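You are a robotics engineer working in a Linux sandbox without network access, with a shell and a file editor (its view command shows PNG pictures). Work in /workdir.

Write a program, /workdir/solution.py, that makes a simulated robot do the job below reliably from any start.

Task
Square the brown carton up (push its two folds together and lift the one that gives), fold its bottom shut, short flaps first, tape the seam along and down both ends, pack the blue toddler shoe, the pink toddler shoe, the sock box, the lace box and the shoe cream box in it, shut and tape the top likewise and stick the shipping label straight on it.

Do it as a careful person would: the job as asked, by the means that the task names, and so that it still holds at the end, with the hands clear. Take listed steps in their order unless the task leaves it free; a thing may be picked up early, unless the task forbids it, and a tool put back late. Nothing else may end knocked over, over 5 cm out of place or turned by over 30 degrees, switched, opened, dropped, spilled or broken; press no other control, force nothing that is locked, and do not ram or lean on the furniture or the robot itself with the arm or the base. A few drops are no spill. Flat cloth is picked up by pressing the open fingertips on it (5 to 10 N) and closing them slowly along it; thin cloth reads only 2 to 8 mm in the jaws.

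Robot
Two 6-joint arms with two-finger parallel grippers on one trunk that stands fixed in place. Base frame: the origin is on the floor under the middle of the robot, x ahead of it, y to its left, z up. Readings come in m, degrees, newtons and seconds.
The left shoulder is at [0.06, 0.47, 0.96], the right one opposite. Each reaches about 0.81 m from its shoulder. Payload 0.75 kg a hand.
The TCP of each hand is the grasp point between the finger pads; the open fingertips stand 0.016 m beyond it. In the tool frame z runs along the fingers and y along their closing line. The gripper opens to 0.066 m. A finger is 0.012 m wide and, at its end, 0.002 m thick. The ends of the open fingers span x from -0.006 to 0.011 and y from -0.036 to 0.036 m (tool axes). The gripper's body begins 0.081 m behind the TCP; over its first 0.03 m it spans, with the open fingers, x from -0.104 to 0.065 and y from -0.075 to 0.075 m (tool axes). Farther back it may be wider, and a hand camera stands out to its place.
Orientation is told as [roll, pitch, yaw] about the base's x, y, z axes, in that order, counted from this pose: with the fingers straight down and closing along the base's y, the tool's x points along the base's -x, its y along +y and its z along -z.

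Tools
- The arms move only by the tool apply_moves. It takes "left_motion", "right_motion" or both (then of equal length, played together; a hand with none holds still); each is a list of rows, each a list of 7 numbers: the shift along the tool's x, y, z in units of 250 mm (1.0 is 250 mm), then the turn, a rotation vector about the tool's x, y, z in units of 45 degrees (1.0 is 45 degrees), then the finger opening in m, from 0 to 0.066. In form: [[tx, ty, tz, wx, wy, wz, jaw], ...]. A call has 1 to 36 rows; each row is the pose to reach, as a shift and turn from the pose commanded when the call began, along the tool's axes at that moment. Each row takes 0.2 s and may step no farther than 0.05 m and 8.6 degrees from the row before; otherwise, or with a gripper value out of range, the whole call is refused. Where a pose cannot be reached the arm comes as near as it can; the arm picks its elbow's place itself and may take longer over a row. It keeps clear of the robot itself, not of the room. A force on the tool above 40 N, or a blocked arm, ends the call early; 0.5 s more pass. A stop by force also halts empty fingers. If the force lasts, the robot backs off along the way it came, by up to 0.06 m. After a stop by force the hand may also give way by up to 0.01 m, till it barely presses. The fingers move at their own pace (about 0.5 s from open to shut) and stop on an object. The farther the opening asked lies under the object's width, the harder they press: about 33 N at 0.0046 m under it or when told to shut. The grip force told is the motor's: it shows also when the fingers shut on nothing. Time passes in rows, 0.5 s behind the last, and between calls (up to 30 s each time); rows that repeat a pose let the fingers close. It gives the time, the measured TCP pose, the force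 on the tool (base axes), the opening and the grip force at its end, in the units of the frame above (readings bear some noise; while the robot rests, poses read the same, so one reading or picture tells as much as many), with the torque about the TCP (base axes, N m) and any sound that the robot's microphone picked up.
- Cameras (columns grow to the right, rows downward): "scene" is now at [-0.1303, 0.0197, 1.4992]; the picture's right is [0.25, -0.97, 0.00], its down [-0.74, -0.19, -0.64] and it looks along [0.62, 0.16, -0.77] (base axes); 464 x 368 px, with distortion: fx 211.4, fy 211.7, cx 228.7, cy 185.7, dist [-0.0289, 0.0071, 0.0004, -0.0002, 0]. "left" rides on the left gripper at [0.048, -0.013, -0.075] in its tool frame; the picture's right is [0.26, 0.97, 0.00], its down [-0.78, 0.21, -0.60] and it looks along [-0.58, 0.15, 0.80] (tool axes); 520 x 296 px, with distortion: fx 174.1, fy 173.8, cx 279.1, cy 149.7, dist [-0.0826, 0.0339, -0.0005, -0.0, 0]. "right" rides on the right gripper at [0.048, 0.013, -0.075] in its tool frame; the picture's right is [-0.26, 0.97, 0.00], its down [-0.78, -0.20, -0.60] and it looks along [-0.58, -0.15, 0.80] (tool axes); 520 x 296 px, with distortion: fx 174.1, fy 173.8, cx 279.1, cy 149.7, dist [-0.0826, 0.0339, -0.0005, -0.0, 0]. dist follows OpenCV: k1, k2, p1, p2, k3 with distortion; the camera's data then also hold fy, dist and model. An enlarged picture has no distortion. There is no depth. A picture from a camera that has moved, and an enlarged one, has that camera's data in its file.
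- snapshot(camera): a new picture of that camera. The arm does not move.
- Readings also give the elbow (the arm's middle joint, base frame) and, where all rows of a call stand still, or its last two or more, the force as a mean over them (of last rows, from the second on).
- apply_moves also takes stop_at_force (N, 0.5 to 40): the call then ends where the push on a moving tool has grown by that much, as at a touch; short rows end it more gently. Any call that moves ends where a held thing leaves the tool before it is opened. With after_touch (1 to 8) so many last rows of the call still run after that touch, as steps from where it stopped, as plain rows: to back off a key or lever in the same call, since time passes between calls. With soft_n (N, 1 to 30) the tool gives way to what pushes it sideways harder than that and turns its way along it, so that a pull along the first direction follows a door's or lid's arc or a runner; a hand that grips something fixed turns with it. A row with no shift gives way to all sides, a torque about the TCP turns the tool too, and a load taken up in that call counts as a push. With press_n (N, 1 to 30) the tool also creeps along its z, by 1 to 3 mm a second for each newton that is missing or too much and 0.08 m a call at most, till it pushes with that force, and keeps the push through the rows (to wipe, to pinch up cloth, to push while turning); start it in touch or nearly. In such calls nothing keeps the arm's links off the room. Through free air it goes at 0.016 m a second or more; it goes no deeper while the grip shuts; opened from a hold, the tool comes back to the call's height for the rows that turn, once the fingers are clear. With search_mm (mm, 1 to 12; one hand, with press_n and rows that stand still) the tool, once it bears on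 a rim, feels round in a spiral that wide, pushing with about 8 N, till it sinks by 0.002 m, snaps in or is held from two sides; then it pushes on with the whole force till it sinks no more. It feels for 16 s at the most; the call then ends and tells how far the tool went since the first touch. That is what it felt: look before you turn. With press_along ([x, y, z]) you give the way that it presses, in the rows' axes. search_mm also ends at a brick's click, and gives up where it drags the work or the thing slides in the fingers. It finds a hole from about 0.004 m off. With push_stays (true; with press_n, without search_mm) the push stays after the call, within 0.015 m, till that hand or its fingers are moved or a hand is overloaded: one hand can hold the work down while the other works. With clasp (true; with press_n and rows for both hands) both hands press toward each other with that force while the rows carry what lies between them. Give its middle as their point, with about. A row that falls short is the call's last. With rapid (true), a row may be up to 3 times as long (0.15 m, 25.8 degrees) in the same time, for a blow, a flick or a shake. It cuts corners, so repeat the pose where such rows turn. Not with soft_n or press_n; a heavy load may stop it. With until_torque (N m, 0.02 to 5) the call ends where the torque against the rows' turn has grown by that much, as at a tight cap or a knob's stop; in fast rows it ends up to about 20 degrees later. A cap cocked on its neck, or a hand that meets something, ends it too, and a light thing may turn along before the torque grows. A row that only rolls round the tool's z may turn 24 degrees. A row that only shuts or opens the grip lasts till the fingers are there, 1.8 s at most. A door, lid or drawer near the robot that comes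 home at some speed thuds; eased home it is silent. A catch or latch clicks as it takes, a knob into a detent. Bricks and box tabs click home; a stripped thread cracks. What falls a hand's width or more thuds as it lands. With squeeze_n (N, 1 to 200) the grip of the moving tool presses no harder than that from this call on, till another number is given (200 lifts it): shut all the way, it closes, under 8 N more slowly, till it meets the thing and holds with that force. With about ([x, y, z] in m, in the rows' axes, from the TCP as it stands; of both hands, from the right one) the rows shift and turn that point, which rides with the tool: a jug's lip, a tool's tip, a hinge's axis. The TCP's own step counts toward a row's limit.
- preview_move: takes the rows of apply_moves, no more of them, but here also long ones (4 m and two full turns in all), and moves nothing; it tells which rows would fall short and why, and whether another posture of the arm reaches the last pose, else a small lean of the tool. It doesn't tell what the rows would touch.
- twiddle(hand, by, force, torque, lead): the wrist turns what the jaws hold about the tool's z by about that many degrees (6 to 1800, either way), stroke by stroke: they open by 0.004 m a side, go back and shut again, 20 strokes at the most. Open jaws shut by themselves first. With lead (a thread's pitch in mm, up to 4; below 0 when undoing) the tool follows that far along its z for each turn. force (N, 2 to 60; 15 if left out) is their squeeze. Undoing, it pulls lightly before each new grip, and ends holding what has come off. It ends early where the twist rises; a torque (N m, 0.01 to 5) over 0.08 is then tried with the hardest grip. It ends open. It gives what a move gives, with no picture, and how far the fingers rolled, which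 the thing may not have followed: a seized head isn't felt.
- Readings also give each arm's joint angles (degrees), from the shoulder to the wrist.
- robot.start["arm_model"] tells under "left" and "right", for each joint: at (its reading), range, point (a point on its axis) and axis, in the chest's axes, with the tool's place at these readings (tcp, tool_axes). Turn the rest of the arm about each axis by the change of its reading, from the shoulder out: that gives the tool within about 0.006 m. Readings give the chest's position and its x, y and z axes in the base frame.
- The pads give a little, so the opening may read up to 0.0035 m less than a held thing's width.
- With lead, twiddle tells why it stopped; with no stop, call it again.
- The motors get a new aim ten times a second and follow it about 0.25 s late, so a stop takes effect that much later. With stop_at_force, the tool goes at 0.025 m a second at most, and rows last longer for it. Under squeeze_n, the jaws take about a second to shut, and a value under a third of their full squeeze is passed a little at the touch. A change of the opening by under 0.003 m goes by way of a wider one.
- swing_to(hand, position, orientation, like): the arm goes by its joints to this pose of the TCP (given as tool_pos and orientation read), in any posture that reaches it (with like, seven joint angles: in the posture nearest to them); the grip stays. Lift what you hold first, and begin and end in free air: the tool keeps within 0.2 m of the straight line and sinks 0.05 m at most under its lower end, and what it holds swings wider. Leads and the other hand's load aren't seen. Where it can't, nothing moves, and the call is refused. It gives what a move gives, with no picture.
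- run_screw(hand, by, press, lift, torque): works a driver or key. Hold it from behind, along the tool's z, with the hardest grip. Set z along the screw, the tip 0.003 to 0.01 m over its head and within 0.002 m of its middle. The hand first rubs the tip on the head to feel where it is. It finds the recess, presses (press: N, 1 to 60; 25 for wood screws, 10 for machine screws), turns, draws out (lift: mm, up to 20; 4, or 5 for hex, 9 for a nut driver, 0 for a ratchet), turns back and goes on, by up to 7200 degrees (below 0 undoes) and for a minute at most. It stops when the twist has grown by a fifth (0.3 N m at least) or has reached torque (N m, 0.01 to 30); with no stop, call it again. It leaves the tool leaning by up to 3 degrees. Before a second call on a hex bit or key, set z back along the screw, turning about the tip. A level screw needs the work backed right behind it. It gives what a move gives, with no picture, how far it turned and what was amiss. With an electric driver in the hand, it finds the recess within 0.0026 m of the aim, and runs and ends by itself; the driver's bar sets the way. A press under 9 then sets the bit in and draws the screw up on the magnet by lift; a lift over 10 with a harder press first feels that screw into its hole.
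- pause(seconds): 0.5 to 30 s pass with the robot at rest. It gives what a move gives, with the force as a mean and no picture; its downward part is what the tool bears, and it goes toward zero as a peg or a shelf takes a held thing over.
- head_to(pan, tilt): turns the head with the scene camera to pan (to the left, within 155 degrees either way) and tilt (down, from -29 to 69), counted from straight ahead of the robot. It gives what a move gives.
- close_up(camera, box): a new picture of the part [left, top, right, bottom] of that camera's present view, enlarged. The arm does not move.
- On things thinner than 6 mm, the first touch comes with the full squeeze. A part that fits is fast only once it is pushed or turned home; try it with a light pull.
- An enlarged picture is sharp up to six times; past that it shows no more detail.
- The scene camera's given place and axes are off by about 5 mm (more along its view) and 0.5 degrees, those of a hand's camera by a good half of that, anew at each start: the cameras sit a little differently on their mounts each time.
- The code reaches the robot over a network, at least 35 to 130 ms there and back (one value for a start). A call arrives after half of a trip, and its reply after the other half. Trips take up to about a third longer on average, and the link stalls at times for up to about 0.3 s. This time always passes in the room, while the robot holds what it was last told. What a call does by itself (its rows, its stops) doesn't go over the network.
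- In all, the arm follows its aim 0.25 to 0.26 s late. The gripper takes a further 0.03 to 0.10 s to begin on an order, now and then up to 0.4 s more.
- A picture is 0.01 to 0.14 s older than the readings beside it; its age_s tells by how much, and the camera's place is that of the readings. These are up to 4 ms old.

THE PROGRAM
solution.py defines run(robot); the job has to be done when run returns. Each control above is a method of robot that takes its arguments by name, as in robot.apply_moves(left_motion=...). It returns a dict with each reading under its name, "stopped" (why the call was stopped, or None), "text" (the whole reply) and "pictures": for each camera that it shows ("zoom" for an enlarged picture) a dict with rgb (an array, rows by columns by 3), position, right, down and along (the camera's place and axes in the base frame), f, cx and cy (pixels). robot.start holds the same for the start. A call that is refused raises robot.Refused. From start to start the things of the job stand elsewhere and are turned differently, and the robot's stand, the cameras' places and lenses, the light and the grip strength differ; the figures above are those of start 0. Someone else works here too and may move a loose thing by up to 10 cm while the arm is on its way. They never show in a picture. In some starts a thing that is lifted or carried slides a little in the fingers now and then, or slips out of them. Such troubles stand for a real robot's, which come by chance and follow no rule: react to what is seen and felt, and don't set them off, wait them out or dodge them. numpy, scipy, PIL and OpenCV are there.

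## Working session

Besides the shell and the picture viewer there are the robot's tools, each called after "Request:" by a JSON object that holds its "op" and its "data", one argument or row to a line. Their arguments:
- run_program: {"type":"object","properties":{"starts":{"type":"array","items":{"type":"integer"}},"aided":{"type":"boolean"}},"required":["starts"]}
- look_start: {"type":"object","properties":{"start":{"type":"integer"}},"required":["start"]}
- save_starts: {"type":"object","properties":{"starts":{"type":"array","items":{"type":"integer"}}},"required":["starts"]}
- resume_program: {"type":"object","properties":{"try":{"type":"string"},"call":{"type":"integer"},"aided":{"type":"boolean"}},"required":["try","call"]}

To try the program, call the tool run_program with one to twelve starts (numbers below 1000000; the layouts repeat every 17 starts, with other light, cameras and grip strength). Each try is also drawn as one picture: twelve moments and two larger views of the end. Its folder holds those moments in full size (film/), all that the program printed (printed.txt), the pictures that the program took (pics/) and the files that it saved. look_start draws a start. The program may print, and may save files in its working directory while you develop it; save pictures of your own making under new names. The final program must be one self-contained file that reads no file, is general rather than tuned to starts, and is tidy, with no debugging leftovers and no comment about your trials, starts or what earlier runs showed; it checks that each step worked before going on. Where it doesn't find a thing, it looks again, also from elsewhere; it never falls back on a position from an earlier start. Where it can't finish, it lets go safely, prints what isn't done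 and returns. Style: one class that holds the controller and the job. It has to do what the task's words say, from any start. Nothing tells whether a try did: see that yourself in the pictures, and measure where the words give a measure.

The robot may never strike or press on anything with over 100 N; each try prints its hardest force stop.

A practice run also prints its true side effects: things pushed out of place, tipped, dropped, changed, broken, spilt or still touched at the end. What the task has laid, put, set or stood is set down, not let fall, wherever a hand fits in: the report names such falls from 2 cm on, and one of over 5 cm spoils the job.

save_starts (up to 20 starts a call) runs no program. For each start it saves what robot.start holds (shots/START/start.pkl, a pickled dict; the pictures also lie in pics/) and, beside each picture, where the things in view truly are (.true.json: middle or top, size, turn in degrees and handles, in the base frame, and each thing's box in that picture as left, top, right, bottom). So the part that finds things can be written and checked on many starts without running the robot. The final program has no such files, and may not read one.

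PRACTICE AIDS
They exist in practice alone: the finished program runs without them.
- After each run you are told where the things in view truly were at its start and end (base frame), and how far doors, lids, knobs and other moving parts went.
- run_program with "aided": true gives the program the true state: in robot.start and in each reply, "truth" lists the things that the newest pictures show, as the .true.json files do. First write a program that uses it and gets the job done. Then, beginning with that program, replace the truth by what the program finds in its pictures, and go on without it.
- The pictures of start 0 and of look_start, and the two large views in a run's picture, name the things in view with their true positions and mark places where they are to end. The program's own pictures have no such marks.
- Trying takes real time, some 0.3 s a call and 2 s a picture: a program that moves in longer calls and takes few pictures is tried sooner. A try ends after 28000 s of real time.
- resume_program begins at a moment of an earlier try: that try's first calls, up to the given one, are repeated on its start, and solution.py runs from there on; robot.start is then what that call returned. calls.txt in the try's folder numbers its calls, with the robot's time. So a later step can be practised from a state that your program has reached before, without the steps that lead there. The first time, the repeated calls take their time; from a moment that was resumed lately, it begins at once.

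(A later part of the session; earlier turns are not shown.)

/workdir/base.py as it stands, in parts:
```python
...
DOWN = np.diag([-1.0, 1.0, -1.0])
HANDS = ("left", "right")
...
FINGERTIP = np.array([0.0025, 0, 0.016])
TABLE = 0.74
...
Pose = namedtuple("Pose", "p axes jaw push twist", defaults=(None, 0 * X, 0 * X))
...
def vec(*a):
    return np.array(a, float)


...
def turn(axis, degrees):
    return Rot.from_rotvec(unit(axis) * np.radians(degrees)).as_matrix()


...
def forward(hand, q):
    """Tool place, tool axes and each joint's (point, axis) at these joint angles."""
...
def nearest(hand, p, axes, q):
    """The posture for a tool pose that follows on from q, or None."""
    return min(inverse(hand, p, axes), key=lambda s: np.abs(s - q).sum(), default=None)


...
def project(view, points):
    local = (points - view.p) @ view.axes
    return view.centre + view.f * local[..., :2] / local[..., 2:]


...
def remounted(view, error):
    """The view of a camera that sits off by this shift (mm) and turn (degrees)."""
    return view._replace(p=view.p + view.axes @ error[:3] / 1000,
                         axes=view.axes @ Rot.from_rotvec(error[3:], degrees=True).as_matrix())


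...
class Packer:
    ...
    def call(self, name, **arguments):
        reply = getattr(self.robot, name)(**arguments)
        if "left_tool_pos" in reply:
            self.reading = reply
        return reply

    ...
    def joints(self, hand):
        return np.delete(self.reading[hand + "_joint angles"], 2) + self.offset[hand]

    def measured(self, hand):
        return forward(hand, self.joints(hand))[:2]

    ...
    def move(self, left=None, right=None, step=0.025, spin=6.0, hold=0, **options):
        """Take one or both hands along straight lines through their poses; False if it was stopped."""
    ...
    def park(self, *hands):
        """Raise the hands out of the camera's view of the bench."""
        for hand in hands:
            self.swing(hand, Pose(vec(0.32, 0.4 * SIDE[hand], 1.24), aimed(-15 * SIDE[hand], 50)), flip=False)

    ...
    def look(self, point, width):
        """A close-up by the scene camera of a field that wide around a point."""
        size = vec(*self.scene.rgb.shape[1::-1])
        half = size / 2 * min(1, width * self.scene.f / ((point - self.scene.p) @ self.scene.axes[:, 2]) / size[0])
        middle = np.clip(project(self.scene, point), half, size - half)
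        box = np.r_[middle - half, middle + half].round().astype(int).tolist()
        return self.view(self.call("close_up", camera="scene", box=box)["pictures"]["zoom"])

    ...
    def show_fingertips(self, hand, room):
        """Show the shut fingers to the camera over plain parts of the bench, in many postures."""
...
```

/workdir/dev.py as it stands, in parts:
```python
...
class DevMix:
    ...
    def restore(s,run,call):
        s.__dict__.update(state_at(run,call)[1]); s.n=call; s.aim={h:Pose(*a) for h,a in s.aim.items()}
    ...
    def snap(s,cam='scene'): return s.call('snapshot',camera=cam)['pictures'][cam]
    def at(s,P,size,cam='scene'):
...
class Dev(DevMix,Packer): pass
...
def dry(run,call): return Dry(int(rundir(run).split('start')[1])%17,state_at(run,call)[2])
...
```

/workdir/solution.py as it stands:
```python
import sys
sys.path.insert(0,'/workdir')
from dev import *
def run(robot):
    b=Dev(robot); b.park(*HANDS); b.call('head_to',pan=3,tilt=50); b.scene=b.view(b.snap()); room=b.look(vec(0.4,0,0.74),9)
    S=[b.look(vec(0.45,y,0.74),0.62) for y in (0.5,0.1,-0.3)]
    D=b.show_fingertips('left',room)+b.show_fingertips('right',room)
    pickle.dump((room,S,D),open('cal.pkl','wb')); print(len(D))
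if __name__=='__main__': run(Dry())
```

```bash
cd /workdir && cat dev.py && cat t1.py && cat exp38.py
```

```text
import sys,os,time,pickle,glob,json
import numpy as np, cv2, warnings; warnings.simplefilter("ignore")
from base import *
from lib import proj,ray,onz,loadpic
np.set_printoptions(precision=3,suppress=True,linewidth=160)
class DevMix:
    n=0; truth={}
    def __init__(s,robot):
        if 'scene' not in robot.start.get('pictures',{}): robot.start.setdefault('pictures',{}).update(robot.snapshot(camera='scene')['pictures'])
        if 'left_tool_pos' not in robot.start: robot.start.update({k:v for k,v in robot.pause(seconds=0.5).items() if k!='pictures'})
        super().__init__(robot)
    def call(s,name,**k):
        r=super().call(name,**k); s.n+=1
        if r.get('truth'): s.truth={t['name']:t for t in r['truth']}
        if r.get('stopped'): print('STOP',s.n,r['stopped'][:90])
        for k,v in r.items():
            if 'reach' in k or 'sound' in k or 'hear' in k: print('!!',s.n,k[:20],v)
        if 'left_tool_pos' in r and not getattr(s.robot,'dry',0)==1:
            with open('state.pkl','ab') as f: pickle.dump((r['time_s'],{k:v for k,v in s.__dict__.items() if k not in('robot','reading','sc','scene')},{k:v for k,v in r.items() if k not in('pictures',)}),f)
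        return r
    def restore(s,run,call):
        s.__dict__.update(state_at(run,call)[1]); s.n=call; s.aim={h:Pose(*a) for h,a in s.aim.items()}
    def rep(s,tag='',hs=HANDS):
        o=f"[{s.n}] {tag}"
        for h in hs:
            p,R=s.measured(h)
            o+=f" {h[0]}{p} e{np.round((p-s.aim[h][0])*1e3).astype(int)} F{np.round(s.force(h)).astype(int)} w{s.width(h)}"
        print(' '.join(o.split()))
    def tru(s,tag='',names=('brown carton','brown carton inside')):
        T=s.truth; o=[]
        for n,t in sorted(T.items()):
            if 'now' in t and abs(t['now'])>0.6: o.append(''.join(w[0] for w in n.split()[2:])+f"={t['now']:.0f}")
        for n in names:
            if n in T: o.append(f"{n.split()[-1]}{T[n].get('centre',T[n].get('top'))} y{T[n]['yaw']:.0f} t{T[n].get('tilt','')}")
        print(f'[{s.n}]',tag,' '.join(o))
    def snap(s,cam='scene'): return s.call('snapshot',camera=cam)['pictures'][cam]
    def at(s,P,size,cam='scene'):
        P=np.asarray(P,float)
        if cam=='scene':
            if not hasattr(s,'sc'): s.sc=s.snap()
            pic=s.sc; W,H=464,368
        else:
            p,R=s.measured(cam); g=SIDE[cam]
            pic=dict(position=p+R@vec(0.048,-0.013*g,-0.075),right=R@vec(0.26*g,0.97,0),down=R@vec(-0.78,0.21*g,-0.6),along=R@vec(-0.58,0.15*g,0.8),f=174.1,cx=279.1,cy=149.7); W,H=520,296
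        u,v=proj(pic,P); w=min(size/2/np.linalg.norm(P-pic['position'])*pic['f'],W/2-1); h=w*H/W
        u=np.clip(u,w,W-w); v=np.clip(v,h,H-h)
        return s.call('close_up',camera=cam,box=[int(b) for b in (u-w,v-h,u+w,v+h)])['pictures']['zoom']
class Dev(DevMix,Packer): pass
def states(run):
    o=[]
    with open(rundir(run)+'/state.pkl','rb') as f:
        try:
            while True: o.append(pickle.load(f))
        except EOFError: return o
class Dry:
    dry=1
    class Refused(Exception): pass
    def __init__(s,start=14,reading=None):
        s.start=pickle.load(open(f'/workdir/shots/{start}/start.pkl','rb')); s.start.update(reading or {}); s.r=dict(s.start)
    def put(s,h,p,R,q):
        s.r=dict(s.r); s.r[h+'_tool_pos']=list(p); s.r[h+'_orientation']=Rot.from_matrix(R@DOWN).as_euler('xyz',degrees=True); s.r[h+'_joint angles']=np.insert(q,2,0)
    def swing_to(s,hand,position,orientation,like):
        q=np.delete(like,2); s.put(hand,*forward(hand,q)[:2],q); print('  swing',hand[0],q.astype(int)); return s.r
    def apply_moves(s,**k):
        for h in HANDS:
            if h+'_motion' in k:
                p0=np.array(s.r[h+'_tool_pos']); R0=Rot.from_euler('xyz',s.r[h+'_orientation'],degrees=True).as_matrix()@DOWN; q=np.delete(s.r[h+'_joint angles'],2)
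                for w in np.array(k[h+'_motion']):
                    p=p0+R0@w[:3]*0.25; R=R0@Rot.from_rotvec(w[3:6]*45,degrees=True).as_matrix(); q=nearest(h,p,R,q)
                s.put(h,p,R,q); s.r[h+'_gripper_width']=w[6]
        return s.r
    def pause(s,**k): return s.r
    def head_to(s,**k): return dict(s.r,pictures=s.start['pictures'])
    def snapshot(s,camera): return {'pictures':s.start['pictures']}
    def close_up(s,camera,box): return {'pictures':{'zoom':s.start['pictures'][camera]}}
def true_carton(T):
    """middle, axes (length toward the left wall, front->back, bottom->top), rack angle"""
    g=lambda n:T.get('brown carton '+n)
    W={w:g(w+' wall') for w in ('left','right','back') if g(w+' wall')}
    phi=[180-t['now'] if w=='back' else t['now'] for w,t in W.items()]
    phi=phi[0] if phi else 90.
    c,s=cs(phi); d=vec(-c,s,0); n=vec(s,c,0)
    A=[];B=[]
    loc={'left':0.125*X,'right':-0.125*X,'back':0.085*d,'front':-0.085*d}; out={'left':n,'right':-n,'back':Y,'front':-Y}
    for w,t in W.items(): A.append(loc[w]+0.00175*out[w]);B.append(t['centre'])
    for w in loc:
        for e,sg in (('bottom',-1),('top',1)):
            t=g(f'{w} {e} flap')
            if t:
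                a=loc[w]+0.00175*out[w]+sg*Z*(0.052 if w in('left','right') else 0.0555); ax=np.cross(sg*Z,-out[w])
                for k in (-0.08,0.08): A.append(a+k*ax); B.append(vec(*t['pivot'])+k*vec(*t['axis']))
    A=np.array(A);B=np.array(B)
    R=Rot.align_vectors(B-B.mean(0),A-A.mean(0))[0].as_matrix(); p=B.mean(0)-R@A.mean(0)
    return p,R,phi,np.abs(A@R.T+p-B).max()
def _tc(s,tag=''):
    try:
        p,R,phi,e=true_carton(s.truth)
        s.tru(f"{tag} c{p} yaw{np.degrees(np.arctan2(-R[0,0],R[1,0])):.0f} ax{np.round(R[:,2],2)}",()); return p,R
    except Exception as e: print('no truth'); return vec(0.36,0.1,0.88),np.column_stack([Y,X,-Z])
DevMix.tc=_tc
def both(L): return {h:[o[h] for o in L] for h in L[0]}
def state_at(run,call):
    L=[l.split() for l in open(rundir(run)+'/calls.txt')]
    later=sum(int(l[0])>call and l[3] not in('snapshot','close_up') for l in L)
    return states(run)[-1-later]
def rundir(run): return glob.glob('/workdir/runs/%03d*'%run)[0] if isinstance(run,int) else '/workdir/runs/'+run
def dry(run,call): return Dry(int(rundir(run).split('start')[1])%17,state_at(run,call)[2])
def _see(b,t,p=1,C=vec(0.38,0.08,0.92),size=0.6):
    if p: b.at(C,size)
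    b.rep(); c,R=b.tc(t); return c,turn(Z,np.degrees(np.arctan2(-R[0,0],R[1,0])))
DevMix.see=_see
def true_gun(T):
    t=T['red tape gun']; c=vec(*t['centre']); d=vec(*t['handles'][0])-c; best=[]
    def res(x):
        R=Rot.from_rotvec(x).as_matrix()
        return np.r_[(R@vec(-0.0933,-0.017,0)-d)*1000,np.degrees(np.arccos(np.clip(R[2,2],-1,1)))-t['tilt'],(np.abs(R[2])@t['size']-np.ptp(t['foot_top_z']))*500]
    return c,res
def _tg(b,tag='',guess=None):
    if 'red tape gun' not in b.truth or isinstance(b.robot,Dry): return
    c,res=true_gun(b.truth); p,T=b.measured('left')
    r=least_squares(res,Rot.from_matrix(T@b.held[1]).as_rotvec()); R=Rot.from_rotvec(r.x).as_matrix(); P=c+R@vec(0.141,-0.05,0)
    print(' '.join(f"[{b.n}] {tag} roller{P} u{R[:,0].round(2)} w{R[:,2].round(2)} inhand{(T.T@(P-p)*1000).round()} {Rot.from_matrix(DOWN.T@T.T@R).as_rotvec(degrees=True).round()} fit{r.cost:.0f}".split()))
    return T.T@(P-p),T.T@R
DevMix.tg=_tg
def _gunkit(b,c,A):
    top=c+0.0573*Z
    def gun(y,z,lean=0,F=(0,0),x=0):
        T=A@turn(X,-lean)@np.column_stack([-Z,-Y,-X])@b.held[1].T
        return Pose(top+A@vec(x,y,z)-T@b.held[0],T,0,3.5*Z+A@vec(0,*F),np.cross(T@b.held[0],A@vec(0,*F)+1.5*Z))
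    def see(t,y=-0.12,z=-0.01,p=1,size=0.22):
        if p: b.at(top+A@vec(0,y,z),size)
        if isinstance(b.robot,Dry) or 'red tape gun' not in b.truth: return b.held
        cc,R,phi,_=true_carton(b.truth); g,res=true_gun(b.truth); p,T=b.measured('left'); B=turn(Z,np.degrees(np.arctan2(-R[0,0],R[1,0])))
        W=Rot.from_rotvec(least_squares(res,Rot.from_matrix(T@b.held[1]).as_rotvec()).x).as_matrix(); P=g+W@vec(0.141,-0.05,0); u=B.T@W[:,0]
        fl=[t['now'] for n,t in b.truth.items() if 'flap' in n and ('front' in n or 'back' in n) and t['now']>20]
        print(' '.join(f"[{b.n}] {t} roller{(B.T@(P-cc-0.0573*Z)*1000).round()} lean{np.degrees(np.arctan2(-u[1],-u[2])):.0f} side{np.degrees(np.arcsin(u[0])):.0f} inhand{(T.T@(P-p)*1000).round()} e{(A.T@(p-b.aim['left'].p)*1000).round()} F{(A.T@b.force('left')).round()} M{(A.T@b.reading['left_wrist_torque']).round(1)} w{b.width('left')} box{(A.T@(cc-c)*1000).round()} {fl}".replace('. ',' ').replace('.]',']').split()))
        return T.T@(P-p),T.T@W
    return gun,see
DevMix.gunkit=_gunkit
from dev import *; from lay import truth
def tipof(h,q,view):
    p,axes,_=forward(h,q); root,end=project(view,p+vec(-FINGERTIP,FINGERTIP)@axes.T)
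    grey=cv2.GaussianBlur(view.rgb.max(axis=2),(3,3),0); near=cv2.circle(np.zeros_like(grey),end.astype(int),90,1,-1)>0
    f=blobs(near&(grey<np.percentile(grey[near],[2,75]).mean()))[0]; r=f@unit(end-root)
    return f[r>r.max()-3].mean(0)
for s in (14,1,5):
    room,S,D=pickle.load(open(f'runs/045_start{s}/cal.pkl','rb'))
    T=truth(s%17); t=T['brown carton inside']; A=turn(Z,t['yaw']+90); c=vec(*T['brown carton back wall']['centre'])
    def res(x,m):
        o=[]
        for h,q,v,px in D:
            p,R,js=forward(h,q); L=vec(*[-np.cross(a,p-0.12*R[:,2]-o)[2] for o,a in js]); k=h=='left'
            p,R,_=forward(h,q+np.r_[x[6:11] if k else x[11:16],0]+(m==1)*L*np.r_[0,x[19:23],0]*3+(m==2)*np.tanh(L/.005)*np.r_[0,0,0,x[19:21] if k else x[21:23],0]); P=p+R@(FINGERTIP+x[16:19]/1000)+(m==3)*(x[19:22] if k else x[22:25])/1000
            o.append((project(remounted(v,x[:6]),P)-px)/v.f*np.linalg.norm(P-v.p)*1000)
        return np.r_[np.ravel(o),x/np.r_[5,5,8,.5,.5,.5,[1.5,1,1,3,3]*2,[3]*9]]
    for m in range(4):
        r=least_squares(res,np.zeros(25),loss='soft_l1',args=(m,)); r=least_squares(res,r.x,loss='cauchy',f_scale=2,args=(m,)); e=r.fun[:2*len(D)]
        # carton check
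        v=remounted(S[1],r.x[:6]); err=[]
        for P,n in ((vec(0.1405,0.06,0.002),X),(vec(0.137,0.2,-0.001),X),(vec(0,0.295,-0.004),Y),(vec(0,-0.125,-0.002),-Y)):
            tt=np.arange(-0.02,0.02,0.00025); G=c+(P+tt[:,None,None]*n+np.linspace(-.03,.03,20)[None,:,None]*np.cross(Z,n))@A.T
            im=cv2.remap(v.rgb,project(v,G).astype('f'),None,1).mean(1); y=im[:,0]-im[:,2]; err.append(tt[np.argmin(np.convolve(np.gradient(y),np.ones(9),'same'))]*1000)
        print(s,m,' '.join(f'{v:.1f}' for v in r.x[:25 if m else 19]),'| res',np.median(abs(e)).round(2),(abs(e)>4).sum(),'edges',np.round(err,1))
import sys
sys.path.insert(0,'/workdir')
from dev import *
AT=26,88
def run(robot):
    b=Dev(robot); b.restore(*AT)
    c,A=b.see('',0); top=c+0.0573*Z; gun,see=b.gunkit(c,A)
    GRIP=vec(-0.04,-0.018,-0.009); K=turn(Y,-30)@turn(Z,180)@DOWN; T=turn(Z,10)@K
    H=vec(0.474,0.409,0.769)+turn(Z,10)@GRIP
    b.swing('left',Pose(H+0.2*Z,T,0.045),flip=False)
    b.move(left=Pose(H-0.05*T[:,2],T)); b.snap('left'); b.move(left=Pose(H,T),step=0.01); b.grip('left',0); b.rep('grip',['left']); b.at(H,0.25)
    b.held=(K.T@(vec(0.141,-0.05,0)-GRIP),K.T); print(b.held[0]); b.tg('grip')
    P=vec(0.42,0.39,1.1); W=3.5*Z; V=turn(Z,10)@turn(Y,30)@K
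    b.move(left=[Pose(H+0.1*Z,T,0,W),Pose(H+0.22*Z,V,0,W),Pose(P,V,0,W)]); b.tg('lift')
    b.move(left=[Pose(P,turn(Z,80)@V,0,W),gun(0.2,0.05,30)]); b.held=see('up',y=0.15,z=0.1,size=0.5)
    b.move(left=[gun(0,0.04,0),gun(-0.17,0.04,-35)]); b.held=see('over',size=0.5)
    L=-45
    b.move(left=gun(-0.165,-0.055,L)); b.held=see('pre',p=0); print(b.joints('left').round())
    b.move(left=gun(-0.141,-0.055,L),step=0.005); see('touch',p=0)
    z=-0.055
    for F in (3,5,7,9):
        b.move(left=gun(-0.141,z,L,F=(F,0)),step=0.005); z+=0.012
        b.move(left=gun(-0.141,z,L,F=(F,0)),step=0.005); see(F,p=F>8)
if __name__=='__main__': run(dry(*AT))
```

```bash
cd /workdir && for f in exp25 exp26 exp29 exp32 exp33 exp34; do echo "== $f"; tail -n +4 $f.py; done; cat mont.py lay.py; ls runs | tail -20
```

```text
== exp25
def crease(c,A,inw,up,jaw,F=(0,0)):
    o={}
    for h,g in SIDE.items():
        R=A@aimed(0,72) if g>0 else A@aimed(180,72)
        o[h]=tip(c+A@vec(0.015*g,g*(0.127-inw+jaw/2),0.052+up),R,jaw,-A@vec(0,g*F[0],F[1]))
    return o
def long(c,A,a,r,pitch,F=0):
    return {h:tip(c+A@vec(-g*(0.087-r*cs(a)[1]+0.005*cs(a)[0]),0.015*g,0.0555+r*cs(a)[0]+0.006*cs(a)[1]),aimed((-55,95)[g<0],pitch),0,F*A@vec(g*cs(a)[0],0,-cs(a)[1])) for h,g in SIDE.items()}
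def run(robot):
    b=Dev(robot); b.restore(24)
    c,A=b.see('',0)
    o=crease(c,A,-0.01,0.12,0.06)
    for h in HANDS: b.swing(h,o[h])
    b.move(**both([crease(c,A,*x) for x in ((0.0,0.06,0.06),(0.04,0.04,0.06),(0.045,0,0.06,(0,4)),(0.04,-0.03,0.06,(-2,3)))]),step=0.01); b.see('in')
    b.move(**crease(c,A,0.012,-0.03,0.016),step=0.005,hold=3); b.see('sq')
    b.move(**crease(c,A,0.04,-0.03,0.06),step=0.01)
    b.move(**crease(c,A,0.04,0.12,0.06)); c,A=b.see('rel')
    o=long(c+0.07*Z,A,-25,0.07,40)
    for h in HANDS: b.swing(h,o[h])
    b.move(**long(c,A,-20,0.07,40))
    b.move(**both([long(c,A,a,0.065,40,F) for a,F in ((0,0),(20,3))]),step=0.008); b.see(20)
    b.move(**both([long(c,A,a,0.065,40,F) for a,F in ((45,4),)]),step=0.008); b.see(45,0)
    b.move(**both([long(c,A,a,0.06,45,F) for a,F in ((70,5),(90,6))]),step=0.008); b.see(90)
if __name__=='__main__': run(dry(24))
== exp26
def run(robot):
    b=Dev(robot); b.restore(25)
    c,A=b.see('',0); top=c+0.0575*Z
    b.move(left=tip(top+A@vec(-0.05,0.07,0),aimed(-55,45),0,-8*Z),right=tip(top+A@vec(0.022,0.07,0),aimed(95,38),0,-7*Z),step=0.008); b.see('slid',0)
    b.move(right=[tip(top+A@vec(0.022-j*0.354,0.07-j*0.354,0),aimed(95,38),j,-7*Z) for j in np.linspace(0,0.066,9)]); c,A=b.see('open')
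    b.move(right=b.shifted('right',0,push=-12*Z))
    b.move(left=b.shifted('left',vec(0,0.08,0.08),push=0*Z,jaw=0.066)); b.see('left off')
    G=turn(Z,10); H=vec(0.474,0.409,0.762)+G@vec(-0.047,-0.017,0)
    b.move(left=[Pose(H+0.15*Z,G@DOWN,0.05),Pose(H+0.05*Z,G@DOWN)])
    b.move(left=Pose(H,G@DOWN),step=0.01); b.grip('left',0); b.rep('grip',['left'])
    b.held=(DOWN.T@vec(0.188,-0.033,0.007),DOWN.T); b.snap('left'); b.tg()
    R=G@turn(X,-90)@DOWN
    b.move(left=[Pose(H+0.03*Z,G@DOWN,0,3.5*Z),Pose(H+0.1*Z,G@turn(X,-40)@DOWN,0,3.5*Z)],step=0.015); b.at(H,0.6); b.tg('lift')
    W=A@np.column_stack([-Z,-Y,-X]); T=W@b.held[1].T
    b.move(left=Pose(vec(0.36,0.3,1.1),T,0,3.5*Z)); b.at(vec(0.36,0.3,1.0),0.5); b.tg('hang'); b.rep(); b.snap('left')
if __name__=='__main__': run(dry(25))
== exp29
def run(robot):
    b=Dev(robot); b.restore(26)
    c,A=b.see('',0); top=c+0.0573*Z
    G=turn(Z,10); H=vec(0.474,0.409,0.762)+G@vec(-0.047,-0.017,0); T=G@turn(Z,180)@DOWN
    b.swing('left',Pose(H+0.2*Z,T,0.05),flip=False)
    b.move(left=Pose(H+0.05*Z,T)); b.move(left=Pose(H,T),step=0.01); b.grip('left',0); b.rep('grip',['left'])
    b.held=(T.T@G@vec(0.188,-0.033,0.007),T.T@G)
    b.move(left=[Pose(H+0.2*Z,T,0,3.5*Z),Pose(vec(0.4,0.36,1.14),T,0,3.5*Z)]); b.at(H+0.25*Z,0.6); b.held=b.tg('lift') or b.held
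    s=np.sign(b.joints('left')[5])
    b.move(left=[Pose(vec(0.4,0.36,1.14),turn(Z,-s*a)@T,0,3.5*Z) for a in (90,180)]); b.at(H+0.25*Z,0.6)
    b.held=b.tg('swung') or (turn(Y,-40)@b.held[0],turn(Y,-40)@b.held[1])
    def gun(y,z,lean=0,F=(0,0),x=0):
        T=A@turn(X,-lean)@np.column_stack([-Z,-Y,-X])@b.held[1].T
        return Pose(top+A@vec(x,y,z)-T@b.held[0],T,0,3.5*Z+A@vec(0,*F))
    def see(t,y=-0.13,z=-0.02,p=1):
        c,_=b.see(t,p,top+A@vec(0,y,z),0.3); h=b.tg()
        if h: print('   local',(A.T@(b.measured('left')[0]+b.measured('left')[1]@h[0]-c-0.0573*Z)*1000).round())
        return h or b.held
    b.move(left=[gun(-0.05,0.06,x=-0.1),gun(-0.18,0.05)]); b.held=see('over')
    b.move(left=gun(-0.17,-0.055)); b.held=see('pre')
    b.move(left=gun(-0.141,-0.055),step=0.005); see('touch',p=0)
    b.move(left=gun(-0.135,-0.055,F=(3,0)),step=0.005); see('press')
    b.move(left=gun(-0.135,-0.03,F=(3,2)),step=0.005); see('up1')
    b.move(left=gun(-0.135,-0.0,F=(3,2)),step=0.005); see('up2')
    b.move(left=[gun(-0.132,0.01,F=(2,0)),gun(-0.12,0.012,F=(3,-4)),gun(-0.08,0.012,F=(3,-5))],step=0.005); see('top')
if __name__=='__main__': run(dry(26,3))
== exp32
AT=31,116
def run(robot):
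    b=Dev(robot); b.restore(*AT)
    c,A=b.see('',0); top=c+0.0573*Z; gun,see=b.gunkit(c,A)
    b.move(left=[gun(-0.138,0.016,0,F=(1,2),x=-0.008),gun(-0.115,0.02,0,F=(2,1),x=-0.008)],step=0.005); b.held=see('over',p=0)
    b.move(left=[gun(-0.11,0.012,0,F=(2,-7)),gun(-0.085,0.012,0,F=(2,-7))],step=0.005); see('top')
    b.move(right=[b.shifted('right',0.02*Z,push=0*Z),tip(top+A@vec(0.06,0.0,0.02),aimed(95,40),0)]); b.move(right=tip(top+A@vec(0.065,0.0,0),aimed(95,40),0,-12*Z)); see('aside',y=0,size=0.5)
    for y in (-0.05,0,0.04):
        b.move(left=gun(y,0.02,0),step=0.005); see('air',y=y-0.03,p=y>0)
    for F in (0,2,4,6):
        b.move(left=gun(0.04+F*0.008,0.012,10,F=(0,-F)),step=0.005); b.move(left=gun(0.056+F*0.008,0.012,10,F=(0,-F)),step=0.005); see(F,y=0.02,size=0.3)
if __name__=='__main__': run(dry(*AT))
== exp33
AT=32,123
def run(robot):
    b=Dev(robot); b.restore(*AT)
    c,A=b.see('',0); top=c+0.0573*Z; gun,see=b.gunkit(c,A)
    for y,l in ((-0.03,10),(0.02,25),(0.07,40),(0.12,55)):
        b.move(left=gun(y,0.010,l,F=(2,-8)),step=0.005); b.held=see('top',y=y-0.03,p=y>0.05,size=0.35); print(b.joints('left').round())
    b.move(left=[gun(0.133,0.008,60,F=(0,-4)),gun(0.14,-0.005,62,F=(-3,-2)),gun(0.138,-0.015,62,F=(-6,-2))],step=0.004); see('edge',y=0.12,size=0.3); b.snap('left')
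    b.move(left=gun(0.138,-0.06,62,F=(-6,-2)),step=0.005); see('down',y=0.12,size=0.3); b.snap('left'); print(b.joints('left').round())
    for l in (52,42,32,22):
        b.move(left=gun(0.138+max(0,40-l)*0.0004,-0.065,l,F=(-4,-2)),step=0.005); see(l,p=0); print(b.reading.get('heard'))
    b.snap('left')
if __name__=='__main__': run(dry(*AT))
== exp34
AT=33,135
def run(robot):
    b=Dev(robot); b.restore(*AT)
    c,A=b.see('',0); top=c+0.0573*Z; gun,see=b.gunkit(c,A)
    for y,l in ((0.16,57),(0.18,50),(0.2,40),(0.22,30),(0.24,20)):
        b.move(left=gun(y,-0.06,l),step=0.005); see('pull',p=0)
    b.move(left=gun(0.2,0.05,20))
    G=turn(Z,10); T=G@turn(Z,180)@DOWN
    b.move(left=[Pose(vec(0.4,0.36,1.16),turn(Z,SG*a)@T,0,3.5*Z) for a in (180,90,0)])
    H=vec(0.474,0.409,0.762)+G@vec(-0.08,-0.017,0)
    b.move(left=Pose(H+0.2*Z+0.06*G[:,0],T,0,3.5*Z)); b.move(left=[Pose(H+0.1*Z+0.025*G[:,0],T,0,2*Z),Pose(H+0.005*Z,T,0)],step=0.01); b.at(H,0.5); b.grip('left',0.05); b.tru('',['red tape gun'])
    b.move(left=Pose(H+0.25*Z,T))
    b.swing('left',Pose(top+A@vec(0,0.25,0.04),aimed(-130,25))); b.at(top+A@vec(0,0.128,-0.04),0.3,'left')
SG=float(os.environ.get('SG',1))
if __name__=='__main__': run(dry(*AT))
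#!/usr/bin/env python3
# mont.py RUN [cols] [width] [sel...] -> pics/a.png
import sys,glob,cv2,numpy as np,os
run=sorted(glob.glob('/workdir/runs/*'))[-1] if sys.argv[1]=='-' else glob.glob(f'/workdir/runs/{int(sys.argv[1]):03d}_*')[0]
cols=int(sys.argv[2]); w=int(sys.argv[3])
fs=sorted(glob.glob(run+'/pics/*.png'),key=lambda f:int(os.path.basename(f).split('_')[0]))
fs=[f for f in fs if not os.path.basename(f).startswith('000')]
if len(sys.argv)>4:
    if sys.argv[4]=='film': fs=sorted(glob.glob(run+'/film/*.png'))
    elif sys.argv[4].startswith('g:'): fs=sorted(glob.glob(run+'/'+sys.argv[4][2:]))
    elif ':' in sys.argv[4]: fs=eval('fs['+sys.argv[4]+']')
    else: fs=[fs[int(i)] for i in sys.argv[4:]]
ims=[]
for f in fs:
    im=cv2.imread(f); s=min(w/im.shape[1],0.8*w/im.shape[0]); im=cv2.resize(im,None,fx=s,fy=s,interpolation=cv2.INTER_AREA if s<1 else cv2.INTER_CUBIC)
    cv2.putText(im,os.path.basename(f)[:-4],(3,14),0,0.45,(0,255,255),1); ims.append(im)
h=max(i.shape[0] for i in ims); rows=-(-len(ims)//cols)
out=np.zeros((rows*h,cols*w,3),np.uint8)
for k,im in enumerate(ims): out[k//cols*h:k//cols*h+im.shape[0],k%cols*w:k%cols*w+im.shape[1]]=im[:,:w]
cv2.imwrite('/workdir/pics/a.png',out); print(run,len(fs),out.shape)
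import json,glob,cv2,numpy as np
def truth(s):
    T={}
    for f in glob.glob(f'/workdir/shots/{s}/pics/*true.json'):
        d=json.load(open(f))
        for t in (d if isinstance(d,list) else d.get('things',d)): T[t['name']]=t
    return T
if __name__=='__main__':
    ims=[]
    for s in range(17):
        T=truth(s); im=np.full((230,390,3),255,np.uint8)
        px=lambda p:(int((0.8-p[1])*270),int((0.95-p[0])*270))
        def rect(c,a,b,yaw,col,off=0):
            u=np.array([np.cos(np.radians(yaw)),np.sin(np.radians(yaw))]); v=np.array([-u[1],u[0]]); c=np.array(c[:2])+off*u
            cv2.polylines(im,[np.array([px(c+i*a/2*u+j*b/2*v) for i,j in((1,1),(1,-1),(-1,-1),(-1,1))])],True,col,1)
        for y in np.arange(-0.6,0.8,0.2): cv2.line(im,px((0.1,y)),px((0.95,y)),(150,)*3 if abs(y)<0.01 else (230,)*3)
        for x in (0.2,0.4,0.6,0.8): cv2.line(im,px((x,-0.7)),px((x,0.8)),(230,)*3)
        for n,col in (('blue toddler shoe',(255,0,0)),('pink toddler shoe',(255,0,255)),('sock box',(0,100,255)),('lace box',(0,180,180)),('shoe cream box',(0,150,0)),('shipping label',(0,0,0))):
            if n in T: t=T[n]; rect(t['centre'],*t['size'][:2],t['yaw'],col)
        t=T['brown carton inside']; rect(np.array(t['top'])+[0.05,0,0],0.42,0.28,t['yaw'],(0,70,140),0.085)
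        cv2.putText(im,str(s),(3,14),0,0.5,(0,0,0)); im[:,-1]=0; im[-1]=0; ims.append(im)
    ims+= [ims[0]*0]*3
    cv2.imwrite('pics/a.png',np.vstack([np.hstack(ims[i:i+4]) for i in range(0,20,4)]))
033_start14
034_start14
035_start14
036_start14
037_start14
038_start14
039_start14
040_start14
041_start14
041_start31
042_start14
042_start31
043_start14
044_start0
044_start14
044_start31
044_start5
045_start1
045_start14
045_start5
```

View /workdir/start0/pics/000_scene.png

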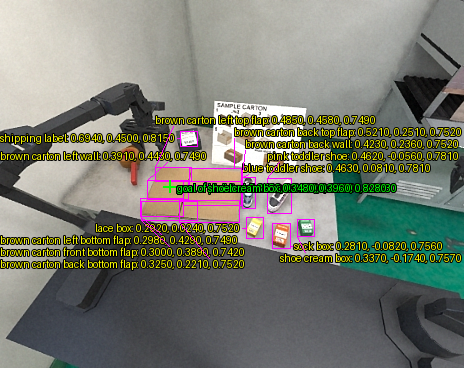

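```bash
cd /workdir && cat >> base.py <<'EOF'

    def calibrate(self):
        """Find how the camera is mounted and how far each joint's reading is off."""
        self.park(*HANDS)
        self.call("head_to", pan=3, tilt=50)
        self.scene = self.view(self.call("snapshot", camera="scene")["pictures"]["scene"])
        room = self.look(vec(0.4, 0, TABLE), 9)
        sightings = [s for hand in HANDS for s in self.show_fingertips(hand, room)]

        def unpack(x):
            return x[:6], {"left": np.r_[x[6:11], 0], "right": np.r_[x[11:16], 0]}, FINGERTIP + x[16:] / 1000

        def misses(x):
            mount, offset, fingertip = unpack(x)
            errors = [x / np.r_[5, 5, 8, [0.5] * 3, [1.5, 1, 1, 3, 3] * 2, [2] * 3]]
            for hand, q, view, pixel in sightings:
                p, axes, _ = forward(hand, q + offset[hand])
                seen = project(remounted(view, mount), p + axes @ fingertip)
                errors.append((seen - pixel) * 1000 * np.linalg.norm(p - view.p) / view.f)
            return np.concatenate(errors)

        rough = least_squares(misses, np.zeros(19), loss="soft_l1")
        self.mount, self.offset, _ = unpack(least_squares(misses, rough.x, loss="cauchy", f_scale=2).x)
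        self.scene = remounted(self.scene, self.mount)
        self.aim = {h: Pose(*self.measured(h), self.aim[h].jaw) for h in HANDS}
EOF
cat >> dev.py <<'EOF'
def _cal14(b):
    b.offset={'left':vec(-2.1,0,0,3.6,3.8,0),'right':vec(0.6,-0.3,0.1,0.5,0.6,0)}
    for h in HANDS:
        q=nearest(h,*b.aim[h][:2],b.joints(h)); p,R,_=forward(h,q+b.offset[h]); b.aim[h]=b.aim[h]._replace(p=p,axes=R)
DevMix.cal14=_cal14
EOF
sed 's/b.restore(\*AT)/b.restore(*AT); b.cal14()/' exp38.py > solution.py; python3 solution.py
```

```text
[88] l[0.35 0.27 1.029] e[-1 0 -1] F[ 0 0 -2] w0.0655 r[0.378 0.12 0.959] e[0 0 7] F[ 2 2 12] w0.0659
[88]  c[0.357 0.112 0.881] yaw-44 ax[ 0.  0. -1.] bbf=90 bw=92 fbf=90 lbf=90 lw=88 rbf=90 rw=88
  swing l [  20   -6  122  -23   39 -135]
[94] grip l[0.407 0.398 0.749] e[-30 14 -11] F[ 0 0 -2] w0.0
[0.161 0.032 0.083]
[ 95.  43.  53. -66.  75.  45.]
```

Request:
{"op": "resume_program", "data": {
  "try": "026_start14",
  "call": 88,
  "aided": true
}}

```text
start 14: the program crashed; ended at 162 s after 12 calls; force stops 0; side effects: pk carton back bottom is still touched; pk carton front bottom is still touched; pk gun is still touched; picture: runs/046_start14/film.png
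truly, at the start (base frame, m): blue toddler shoe middle [0.444, -0.457, 0.781], turned 1.0 degrees; brown carton inside top [0.405, 0.13, 0.828], turned -90.0 degrees; pink toddler shoe middle [0.594, -0.331, 0.781], turned -108.0 degrees; sock box middle [0.459, -0.301, 0.756], turned 68.0 degrees; lace box middle [0.327, -0.352, 0.752], turned -81.0 degrees; shoe cream box middle [0.485, -0.392, 0.757], turned -89.0 degrees; shipping label middle [0.685, 0.235, 0.815], turned -90.0 degrees; brown carton back bottom flap middle [0.356, -0.04, 0.752], turned to 0.0 degrees (shut 90.0, open 0.0); brown carton front bottom flap middle [0.356, 0.13, 0.742], turned to 0.0 degrees (shut 90.0, open 0.0); brown carton right wall middle [0.455, -0.08, 0.745], turned to 2.0 degrees (shut 90.0, open 0.0); brown carton right bottom flap middle [0.36, -0.08, 0.745], turned to -0.0 degrees (shut 90.0, open 0.0); brown carton left bottom flap middle [0.36, 0.17, 0.749], turned to 0.0 degrees (shut 90.0, open 0.0); brown carton back wall middle [0.455, -0.04, 0.752], turned to 178.0 degrees (shut 90.0, open 0.0); brown carton left wall middle [0.455, 0.17, 0.749], turned to 2.0 degrees (shut 90.0, open 0.0); brown carton back top flap middle [0.554, -0.04, 0.752], turned to 0.0 degrees (shut 90.0, open 0.0); brown carton front top flap middle [0.554, 0.13, 0.742], turned to 0.0 degrees (shut 90.0, open 0.0)
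truly, at the end (base frame, m): brown carton middle [0.297, 0.174, 0.881], turned -134.0 degrees; blue toddler shoe middle [0.444, -0.457, 0.781], turned 1.0 degrees; brown carton inside top [0.359, 0.114, 0.931], turned -134.0 degrees; pink toddler shoe middle [0.594, -0.331, 0.781], turned -108.0 degrees; sock box middle [0.459, -0.301, 0.756], turned 68.0 degrees; lace box middle [0.327, -0.352, 0.752], turned -81.0 degrees; shoe cream box middle [0.485, -0.392, 0.757], turned -89.0 degrees; shipping label middle [0.685, 0.235, 0.815], turned -90.0 degrees; brown carton back bottom flap middle [0.386, 0.079, 0.937], turned to 90.3 degrees (shut 90.0, open 0.0); brown carton left bottom flap middle [0.414, 0.173, 0.933], turned to 90.0 degrees (shut 90.0, open 0.0); brown carton front bottom flap middle [0.328, 0.144, 0.937], turned to 89.8 degrees (shut 90.0, open 0.0); red tape gun middle [0.529, 0.254, 1.105], turned -101.0 degrees; brown carton back wall middle [0.417, 0.049, 0.881], turned to 92.3 degrees (shut 90.0, open 0.0); brown carton right bottom flap middle [0.3, 0.05, 0.933], turned to 90.0 degrees (shut 90.0, open 0.0); brown carton left wall middle [0.445, 0.203, 0.881], turned to 87.7 degrees (shut 90.0, open 0.0); brown carton right wall middle [0.269, 0.02, 0.881], turned to 87.7 degrees (shut 90.0, open 0.0)
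truly, parts that move: brown carton back bottom flap turns from 90 (shut) to 0 (open) degrees: 0 at the start, 0 to 90.3 on the way, 90.3 at the end; brown carton front bottom flap turns from 90 (shut) to 0 (open) degrees: 0 at the start, 0 to 89.9 on the way, 89.8 at the end; brown carton right wall turns from 90 (shut) to 0 (open) degrees: 2 at the start, 2 to 87.7 on the way, 87.7 at the end; brown carton right bottom flap turns from 90 (shut) to 0 (open) degrees: -0 at the start, -0 to 90 on the way, 90 at the end; brown carton left bottom flap turns from 90 (shut) to 0 (open) degrees: 0 at the start, 0 to 90 on the way, 90 at the end; brown carton back wall turns from 90 (shut) to 0 (open) degrees: 178 at the start, 92.3 to 178 on the way, 92.3 at the end; brown carton left wall turns from 90 (shut) to 0 (open) degrees: 2 at the start, 2 to 87.7 on the way, 87.7 at the end; brown carton back top flap turns from 90 (shut) to 0 (open) degrees: 0 at the start, 0 to 0 on the way, 0 at the end
[88] l[0.35 0.27 1.029] e[-1 0 -1] F[ 0 -1 -3] w0.0655 r[0.378 0.12 0.959] e[0 0 7] F[ 2 2 12] w0.0659
[88]  c[0.357 0.112 0.881] yaw-44 ax[ 0.  0. -1.] bbf=90 bw=92 fbf=90 lbf=90 lw=88 rbf=90 rw=88
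[94] grip l[0.439 0.387 0.759] e[ 2 2 -1] F[-3 1 2] w0.0216
[0.161 0.032 0.083]
[96] grip roller[0.652 0.374 0.769] u[0.99 0.13 0. ] w[-0. 0. 1.] inhand[184. 52. 95.] [-46. -1. 171.] fit0
[97] lift roller[0.581 0.369 0.954] u[ 0.67 0.07 -0.73] w[0.73 0.09 0.68] inhand[159. 47. 140.] [-70. 1. 162.] fit0
[99] up roller[ 66 202 24] lean28 side16 inhand[141 42 150] e[ 1 1 -6] F[ 5 5 -3] M[ 0.3 0.1 -0.1] w0.0216 box[ 0 0 -0] [90.3, 89.8]
Traceback (most recent call last):
  File "solution.py", line 16, in run
    b.move(left=[gun(0,0.04,0),gun(-0.17,0.04,-35)]); b.held=see('over',size=0.5)
    ~~~~~~^^^^^^^^^^^^^^^^^^^^^^^^^^^^^^^^^^^^^^^^^^
  File "/workdir/base.py", line 219, in move
    orders = {h: self.orders(h, rows[h][1:] + rows[h][-1:] * hold) for h in ways}
                 ~~~~~~~~~~~^^^^^^^^^^^^^^^^^^^^^^^^^^^^^^^^^^^^^^
  File "/workdir/base.py", line 239, in orders
    raise RuntimeError(f"the {hand} arm cannot follow its way at {np.round(pose.p, 3)} {np.round(before)} {q}")
RuntimeError: the left arm cannot follow its way at [ 0.154 -0.102  1.132] [ 94.  39.  30. -49.  95.  29.] None
```

```bash
cd /workdir && python3 mont.py - 3 520
```

```text
/workdir/runs/046_start14 6 (832, 1560, 3)
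```

View /workdir/pics/a.png

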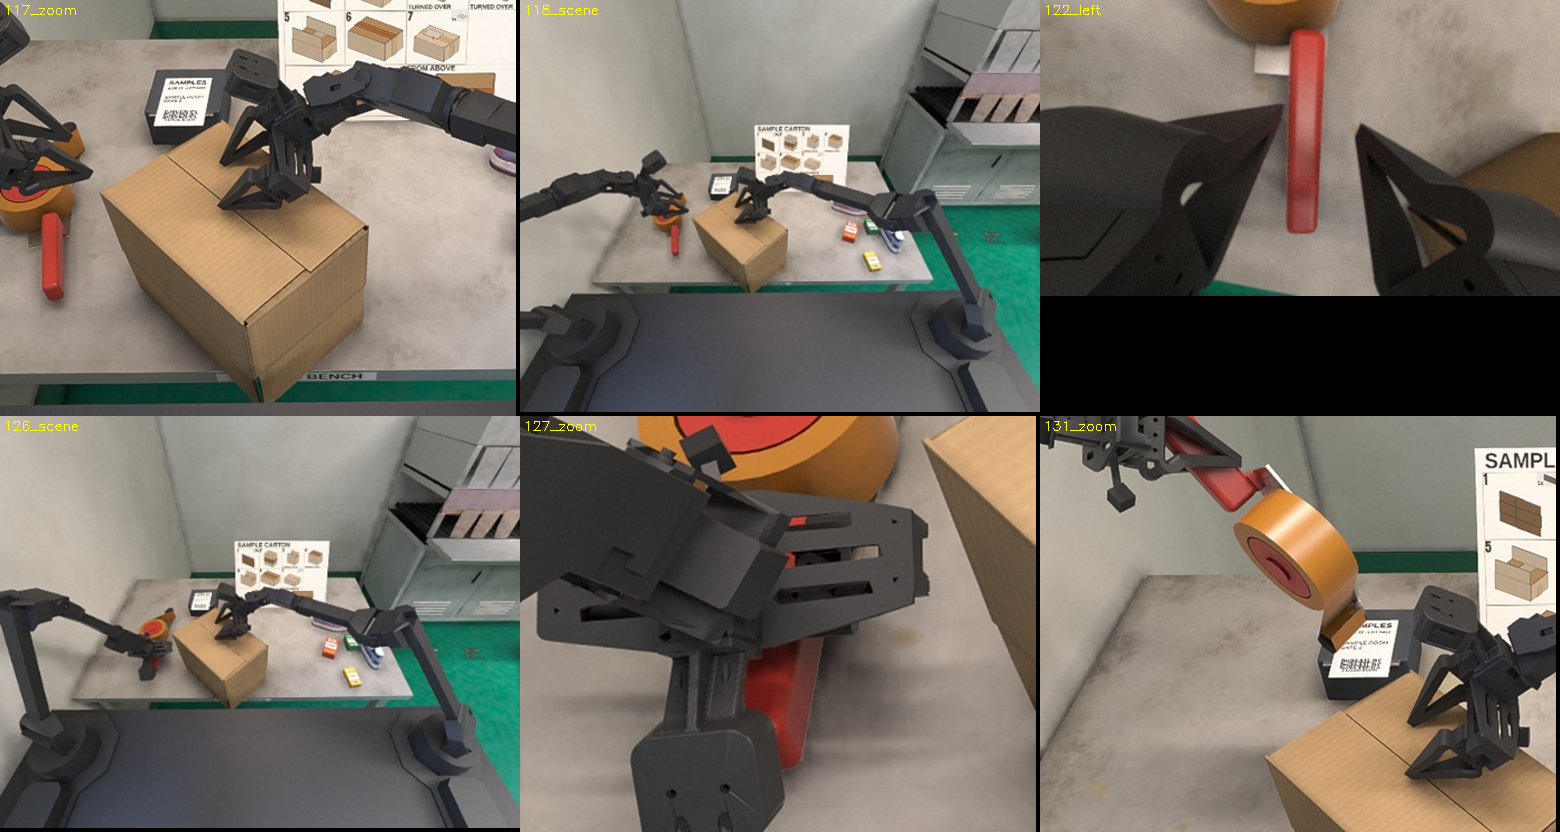

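```bash
cd /workdir && cat > solution.py <<'EOF'
import sys
sys.path.insert(0,'/workdir')
from dev import *
AT=46,99
def run(robot):
    b=Dev(robot); b.restore(*AT)
    b.held=(vec(0.141,0.042,0.150),DOWN@Rot.from_rotvec([-75,1,160],degrees=True).as_matrix())
    b.snap(); b.held=b.tg() or b.held
    P=vec(0.3,0.25,1.2); W=3.5*Z
    V=b.aim['left'].axes
    for a in (0,-45,-90,-135,-180):
        try: b.move(left=Pose(P,turn(Z,a)@V,0,W))
        except RuntimeError as e: print(e); continue
        p,T=b.measured('left'); b.at(p+T@b.held[0]*0.45,0.33); b.tg()
    b.snap('left')
if __name__=='__main__': run(dry(*AT))
EOF
python3 solution.py; tail -3 runs/046_start14/calls.txt | cut -c1-100
```

```text
the left arm cannot follow its way at [0.3  0.25 1.2 ] [ 14.   3.  81.  64. 119. -64.] [ 15.12    6.072  77.295  63.575 123.25  -65.617]
the left arm cannot follow its way at [0.3  0.25 1.2 ] [ 14.   3.  81.  64. 119. -64.] [ 15.12    6.072  77.295  63.575 123.25  -65.617]
the left arm cannot follow its way at [0.3  0.25 1.2 ] [ 14.   4.  80.  64. 120. -65.] [ 15.502   6.851  76.271  63.528 124.325 -65.931]
98 155.6 s apply_moves
99 162.0 s apply_moves
100 162.2 s close_up
```

```bash
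cd /workdir && sed -i 's/P=vec(0.3,0.25,1.2)/P=vec(0.36,0.3,1.15)/' solution.py && python3 solution.py
```

```text
the left arm cannot follow its way at [0.36 0.3  1.15] [  4.  10.  82.  59. 119. -74.] [  5.236  12.894  77.568  58.344 123.53  -75.521]
the left arm cannot follow its way at [0.36 0.3  1.15] [  4.  10.  82.  59. 119. -74.] [  5.236  12.894  77.568  58.344 123.53  -75.521]
the left arm cannot follow its way at [0.36 0.3  1.15] [  4.  11.  81.  59. 120. -74.] [  5.557  13.512  76.688  58.17  124.434 -75.825]
```

```bash
cd /workdir && cat > solution.py <<'EOF'
import sys
sys.path.insert(0,'/workdir')
from dev import *
AT=46,97
def run(robot):
    b=Dev(robot); b.restore(*AT)
    b.held=(vec(0.141,0.042,0.150),DOWN@Rot.from_rotvec([-75,1,160],degrees=True).as_matrix())
    b.snap(); b.held=b.tg() or b.held
    P=vec(0.36,0.3,1.17); W=3.5*Z
    V=b.aim['left'].axes
    for a in (0,45,90,135,180,230):
        try: b.move(left=Pose(P,turn(Z,a)@V,0,W))
        except RuntimeError as e: print(e); continue
        p,T=b.measured('left'); b.at(p+T@b.held[0]*0.4,0.3); b.tg()
    b.snap('left')
if __name__=='__main__': run(dry(*AT))
EOF
python3 solution.py
```

```text
the left arm cannot follow its way at [0.36 0.3  1.17] [ 44.   8.  64. -30. 121. -72.] [ 43.073   9.912  61.012 -29.2   124.201 -67.24 ]
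the left arm cannot follow its way at [0.36 0.3  1.17] [ 44.   8.  64. -30. 121. -72.] [ 43.073   9.912  61.012 -29.2   124.201 -67.24 ]
the left arm cannot follow its way at [0.36 0.3  1.17] [ 44.   8.  63. -30. 122. -71.] [ 42.888  10.311  60.457 -29.004 124.816 -66.293]
the left arm cannot follow its way at [0.36 0.3  1.17] [  33.  -19.   94.   -6.   76. -168.] [  30.711  -19.584   94.027   -2.086   75.628 -175.978]
```

Request:
{"op": "resume_program", "data": {
  "try": "046_start14",
  "call": 97,
  "aided": true
}}

```text
start 14: the program ran to its end; ended at 159 s after 8 calls; force stops 0; side effects: pk carton back bottom is still touched; pk carton front bottom is still touched; pk gun is still touched; picture: runs/047_start14/film.png
truly, at the start (base frame, m): blue toddler shoe middle [0.444, -0.457, 0.781], turned 1.0 degrees; brown carton inside top [0.405, 0.13, 0.828], turned -90.0 degrees; pink toddler shoe middle [0.594, -0.331, 0.781], turned -108.0 degrees; sock box middle [0.459, -0.301, 0.756], turned 68.0 degrees; lace box middle [0.327, -0.352, 0.752], turned -81.0 degrees; shoe cream box middle [0.485, -0.392, 0.757], turned -89.0 degrees; shipping label middle [0.685, 0.235, 0.815], turned -90.0 degrees; brown carton back bottom flap middle [0.356, -0.04, 0.752], turned to 0.0 degrees (shut 90.0, open 0.0); brown carton front bottom flap middle [0.356, 0.13, 0.742], turned to 0.0 degrees (shut 90.0, open 0.0); brown carton right wall middle [0.455, -0.08, 0.745], turned to 2.0 degrees (shut 90.0, open 0.0); brown carton right bottom flap middle [0.36, -0.08, 0.745], turned to -0.0 degrees (shut 90.0, open 0.0); brown carton left bottom flap middle [0.36, 0.17, 0.749], turned to 0.0 degrees (shut 90.0, open 0.0); brown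 carton back wall middle [0.455, -0.04, 0.752], turned to 178.0 degrees (shut 90.0, open 0.0); brown carton left wall middle [0.455, 0.17, 0.749], turned to 2.0 degrees (shut 90.0, open 0.0); brown carton back top flap middle [0.554, -0.04, 0.752], turned to 0.0 degrees (shut 90.0, open 0.0); brown carton front top flap middle [0.554, 0.13, 0.742], turned to 0.0 degrees (shut 90.0, open 0.0)
truly, at the end (base frame, m): brown carton middle [0.297, 0.174, 0.881], turned -134.0 degrees; blue toddler shoe middle [0.444, -0.457, 0.781], turned 1.0 degrees; brown carton inside top [0.359, 0.114, 0.931], turned -134.0 degrees; pink toddler shoe middle [0.594, -0.331, 0.781], turned -108.0 degrees; sock box middle [0.459, -0.301, 0.756], turned 68.0 degrees; lace box middle [0.327, -0.352, 0.752], turned -81.0 degrees; shoe cream box middle [0.485, -0.392, 0.757], turned -89.0 degrees; shipping label middle [0.685, 0.235, 0.815], turned -90.0 degrees; brown carton back bottom flap middle [0.386, 0.079, 0.937], turned to 90.3 degrees (shut 90.0, open 0.0); brown carton front bottom flap middle [0.328, 0.144, 0.937], turned to 89.8 degrees (shut 90.0, open 0.0); red tape gun middle [0.396, 0.358, 1.162], turned 51.0 degrees; brown carton back wall middle [0.417, 0.049, 0.881], turned to 92.3 degrees (shut 90.0, open 0.0); brown carton right bottom flap middle [0.3, 0.05, 0.933], turned to 90.0 degrees (shut 90.0, open 0.0); brown carton right wall middle [0.269, 0.02, 0.881], turned to 87.7 degrees (shut 90.0, open 0.0); brown carton front top flap middle [0.298, 0.173, 0.783], turned to 2.1 degrees (shut 90.0, open 0.0); brown carton right top flap middle [0.269, 0.021, 0.787], turned to -0.0 degrees (shut 90.0, open 0.0)
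truly, parts that move: brown carton back bottom flap turns from 90 (shut) to 0 (open) degrees: 0 at the start, 0 to 90.3 on the way, 90.3 at the end; brown carton front bottom flap turns from 90 (shut) to 0 (open) degrees: 0 at the start, 0 to 89.9 on the way, 89.8 at the end; brown carton right wall turns from 90 (shut) to 0 (open) degrees: 2 at the start, 2 to 87.7 on the way, 87.7 at the end; brown carton right bottom flap turns from 90 (shut) to 0 (open) degrees: -0 at the start, -0 to 90 on the way, 90 at the end; brown carton left bottom flap turns from 90 (shut) to 0 (open) degrees: 0 at the start, 0 to 90 on the way, 90 at the end; brown carton back wall turns from 90 (shut) to 0 (open) degrees: 178 at the start, 92.3 to 178 on the way, 92.3 at the end; brown carton left wall turns from 90 (shut) to 0 (open) degrees: 2 at the start, 2 to 87.7 on the way, 87.7 at the end; brown carton back top flap turns from 90 (shut) to 0 (open) degrees: 0 at the start, 0 to 0 on the way, 0 at the end
[98] roller[0.652 0.374 0.769] u[0.99 0.13 0. ] w[-0. 0. 1.] inhand[184. 52. 95.] [-46. -1. 171.] fit0
[101] roller[0.57 0.289 1.122] u[ 0.95 0.12 -0.29] w[0.29 0.06 0.96] inhand[158. 47. 142.] [-70. -2. 163.] fit0
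[103] roller[0.518 0.433 1.12 ] u[ 0.59 0.75 -0.3 ] w[0.19 0.23 0.95] inhand[151. 53. 142.] [-71. 0. 162.] fit0
the left arm cannot follow its way at [0.36 0.3  1.17] [ 44.   8.  64. -30. 121. -72.] [ 43.073   9.912  61.012 -29.2   124.201 -67.24 ]
the left arm cannot follow its way at [0.36 0.3  1.17] [ 44.   8.  64. -30. 121. -72.] [ 43.073   9.912  61.012 -29.2   124.201 -67.24 ]
the left arm cannot follow its way at [0.36 0.3  1.17] [ 44.   8.  63. -30. 122. -71.] [ 42.888  10.311  60.457 -29.004 124.816 -66.293]
the left arm cannot follow its way at [0.36 0.3  1.17] [  33.  -19.   94.   -6.   76. -168.] [  30.711  -19.584   94.027   -2.086   75.628 -175.978]
```

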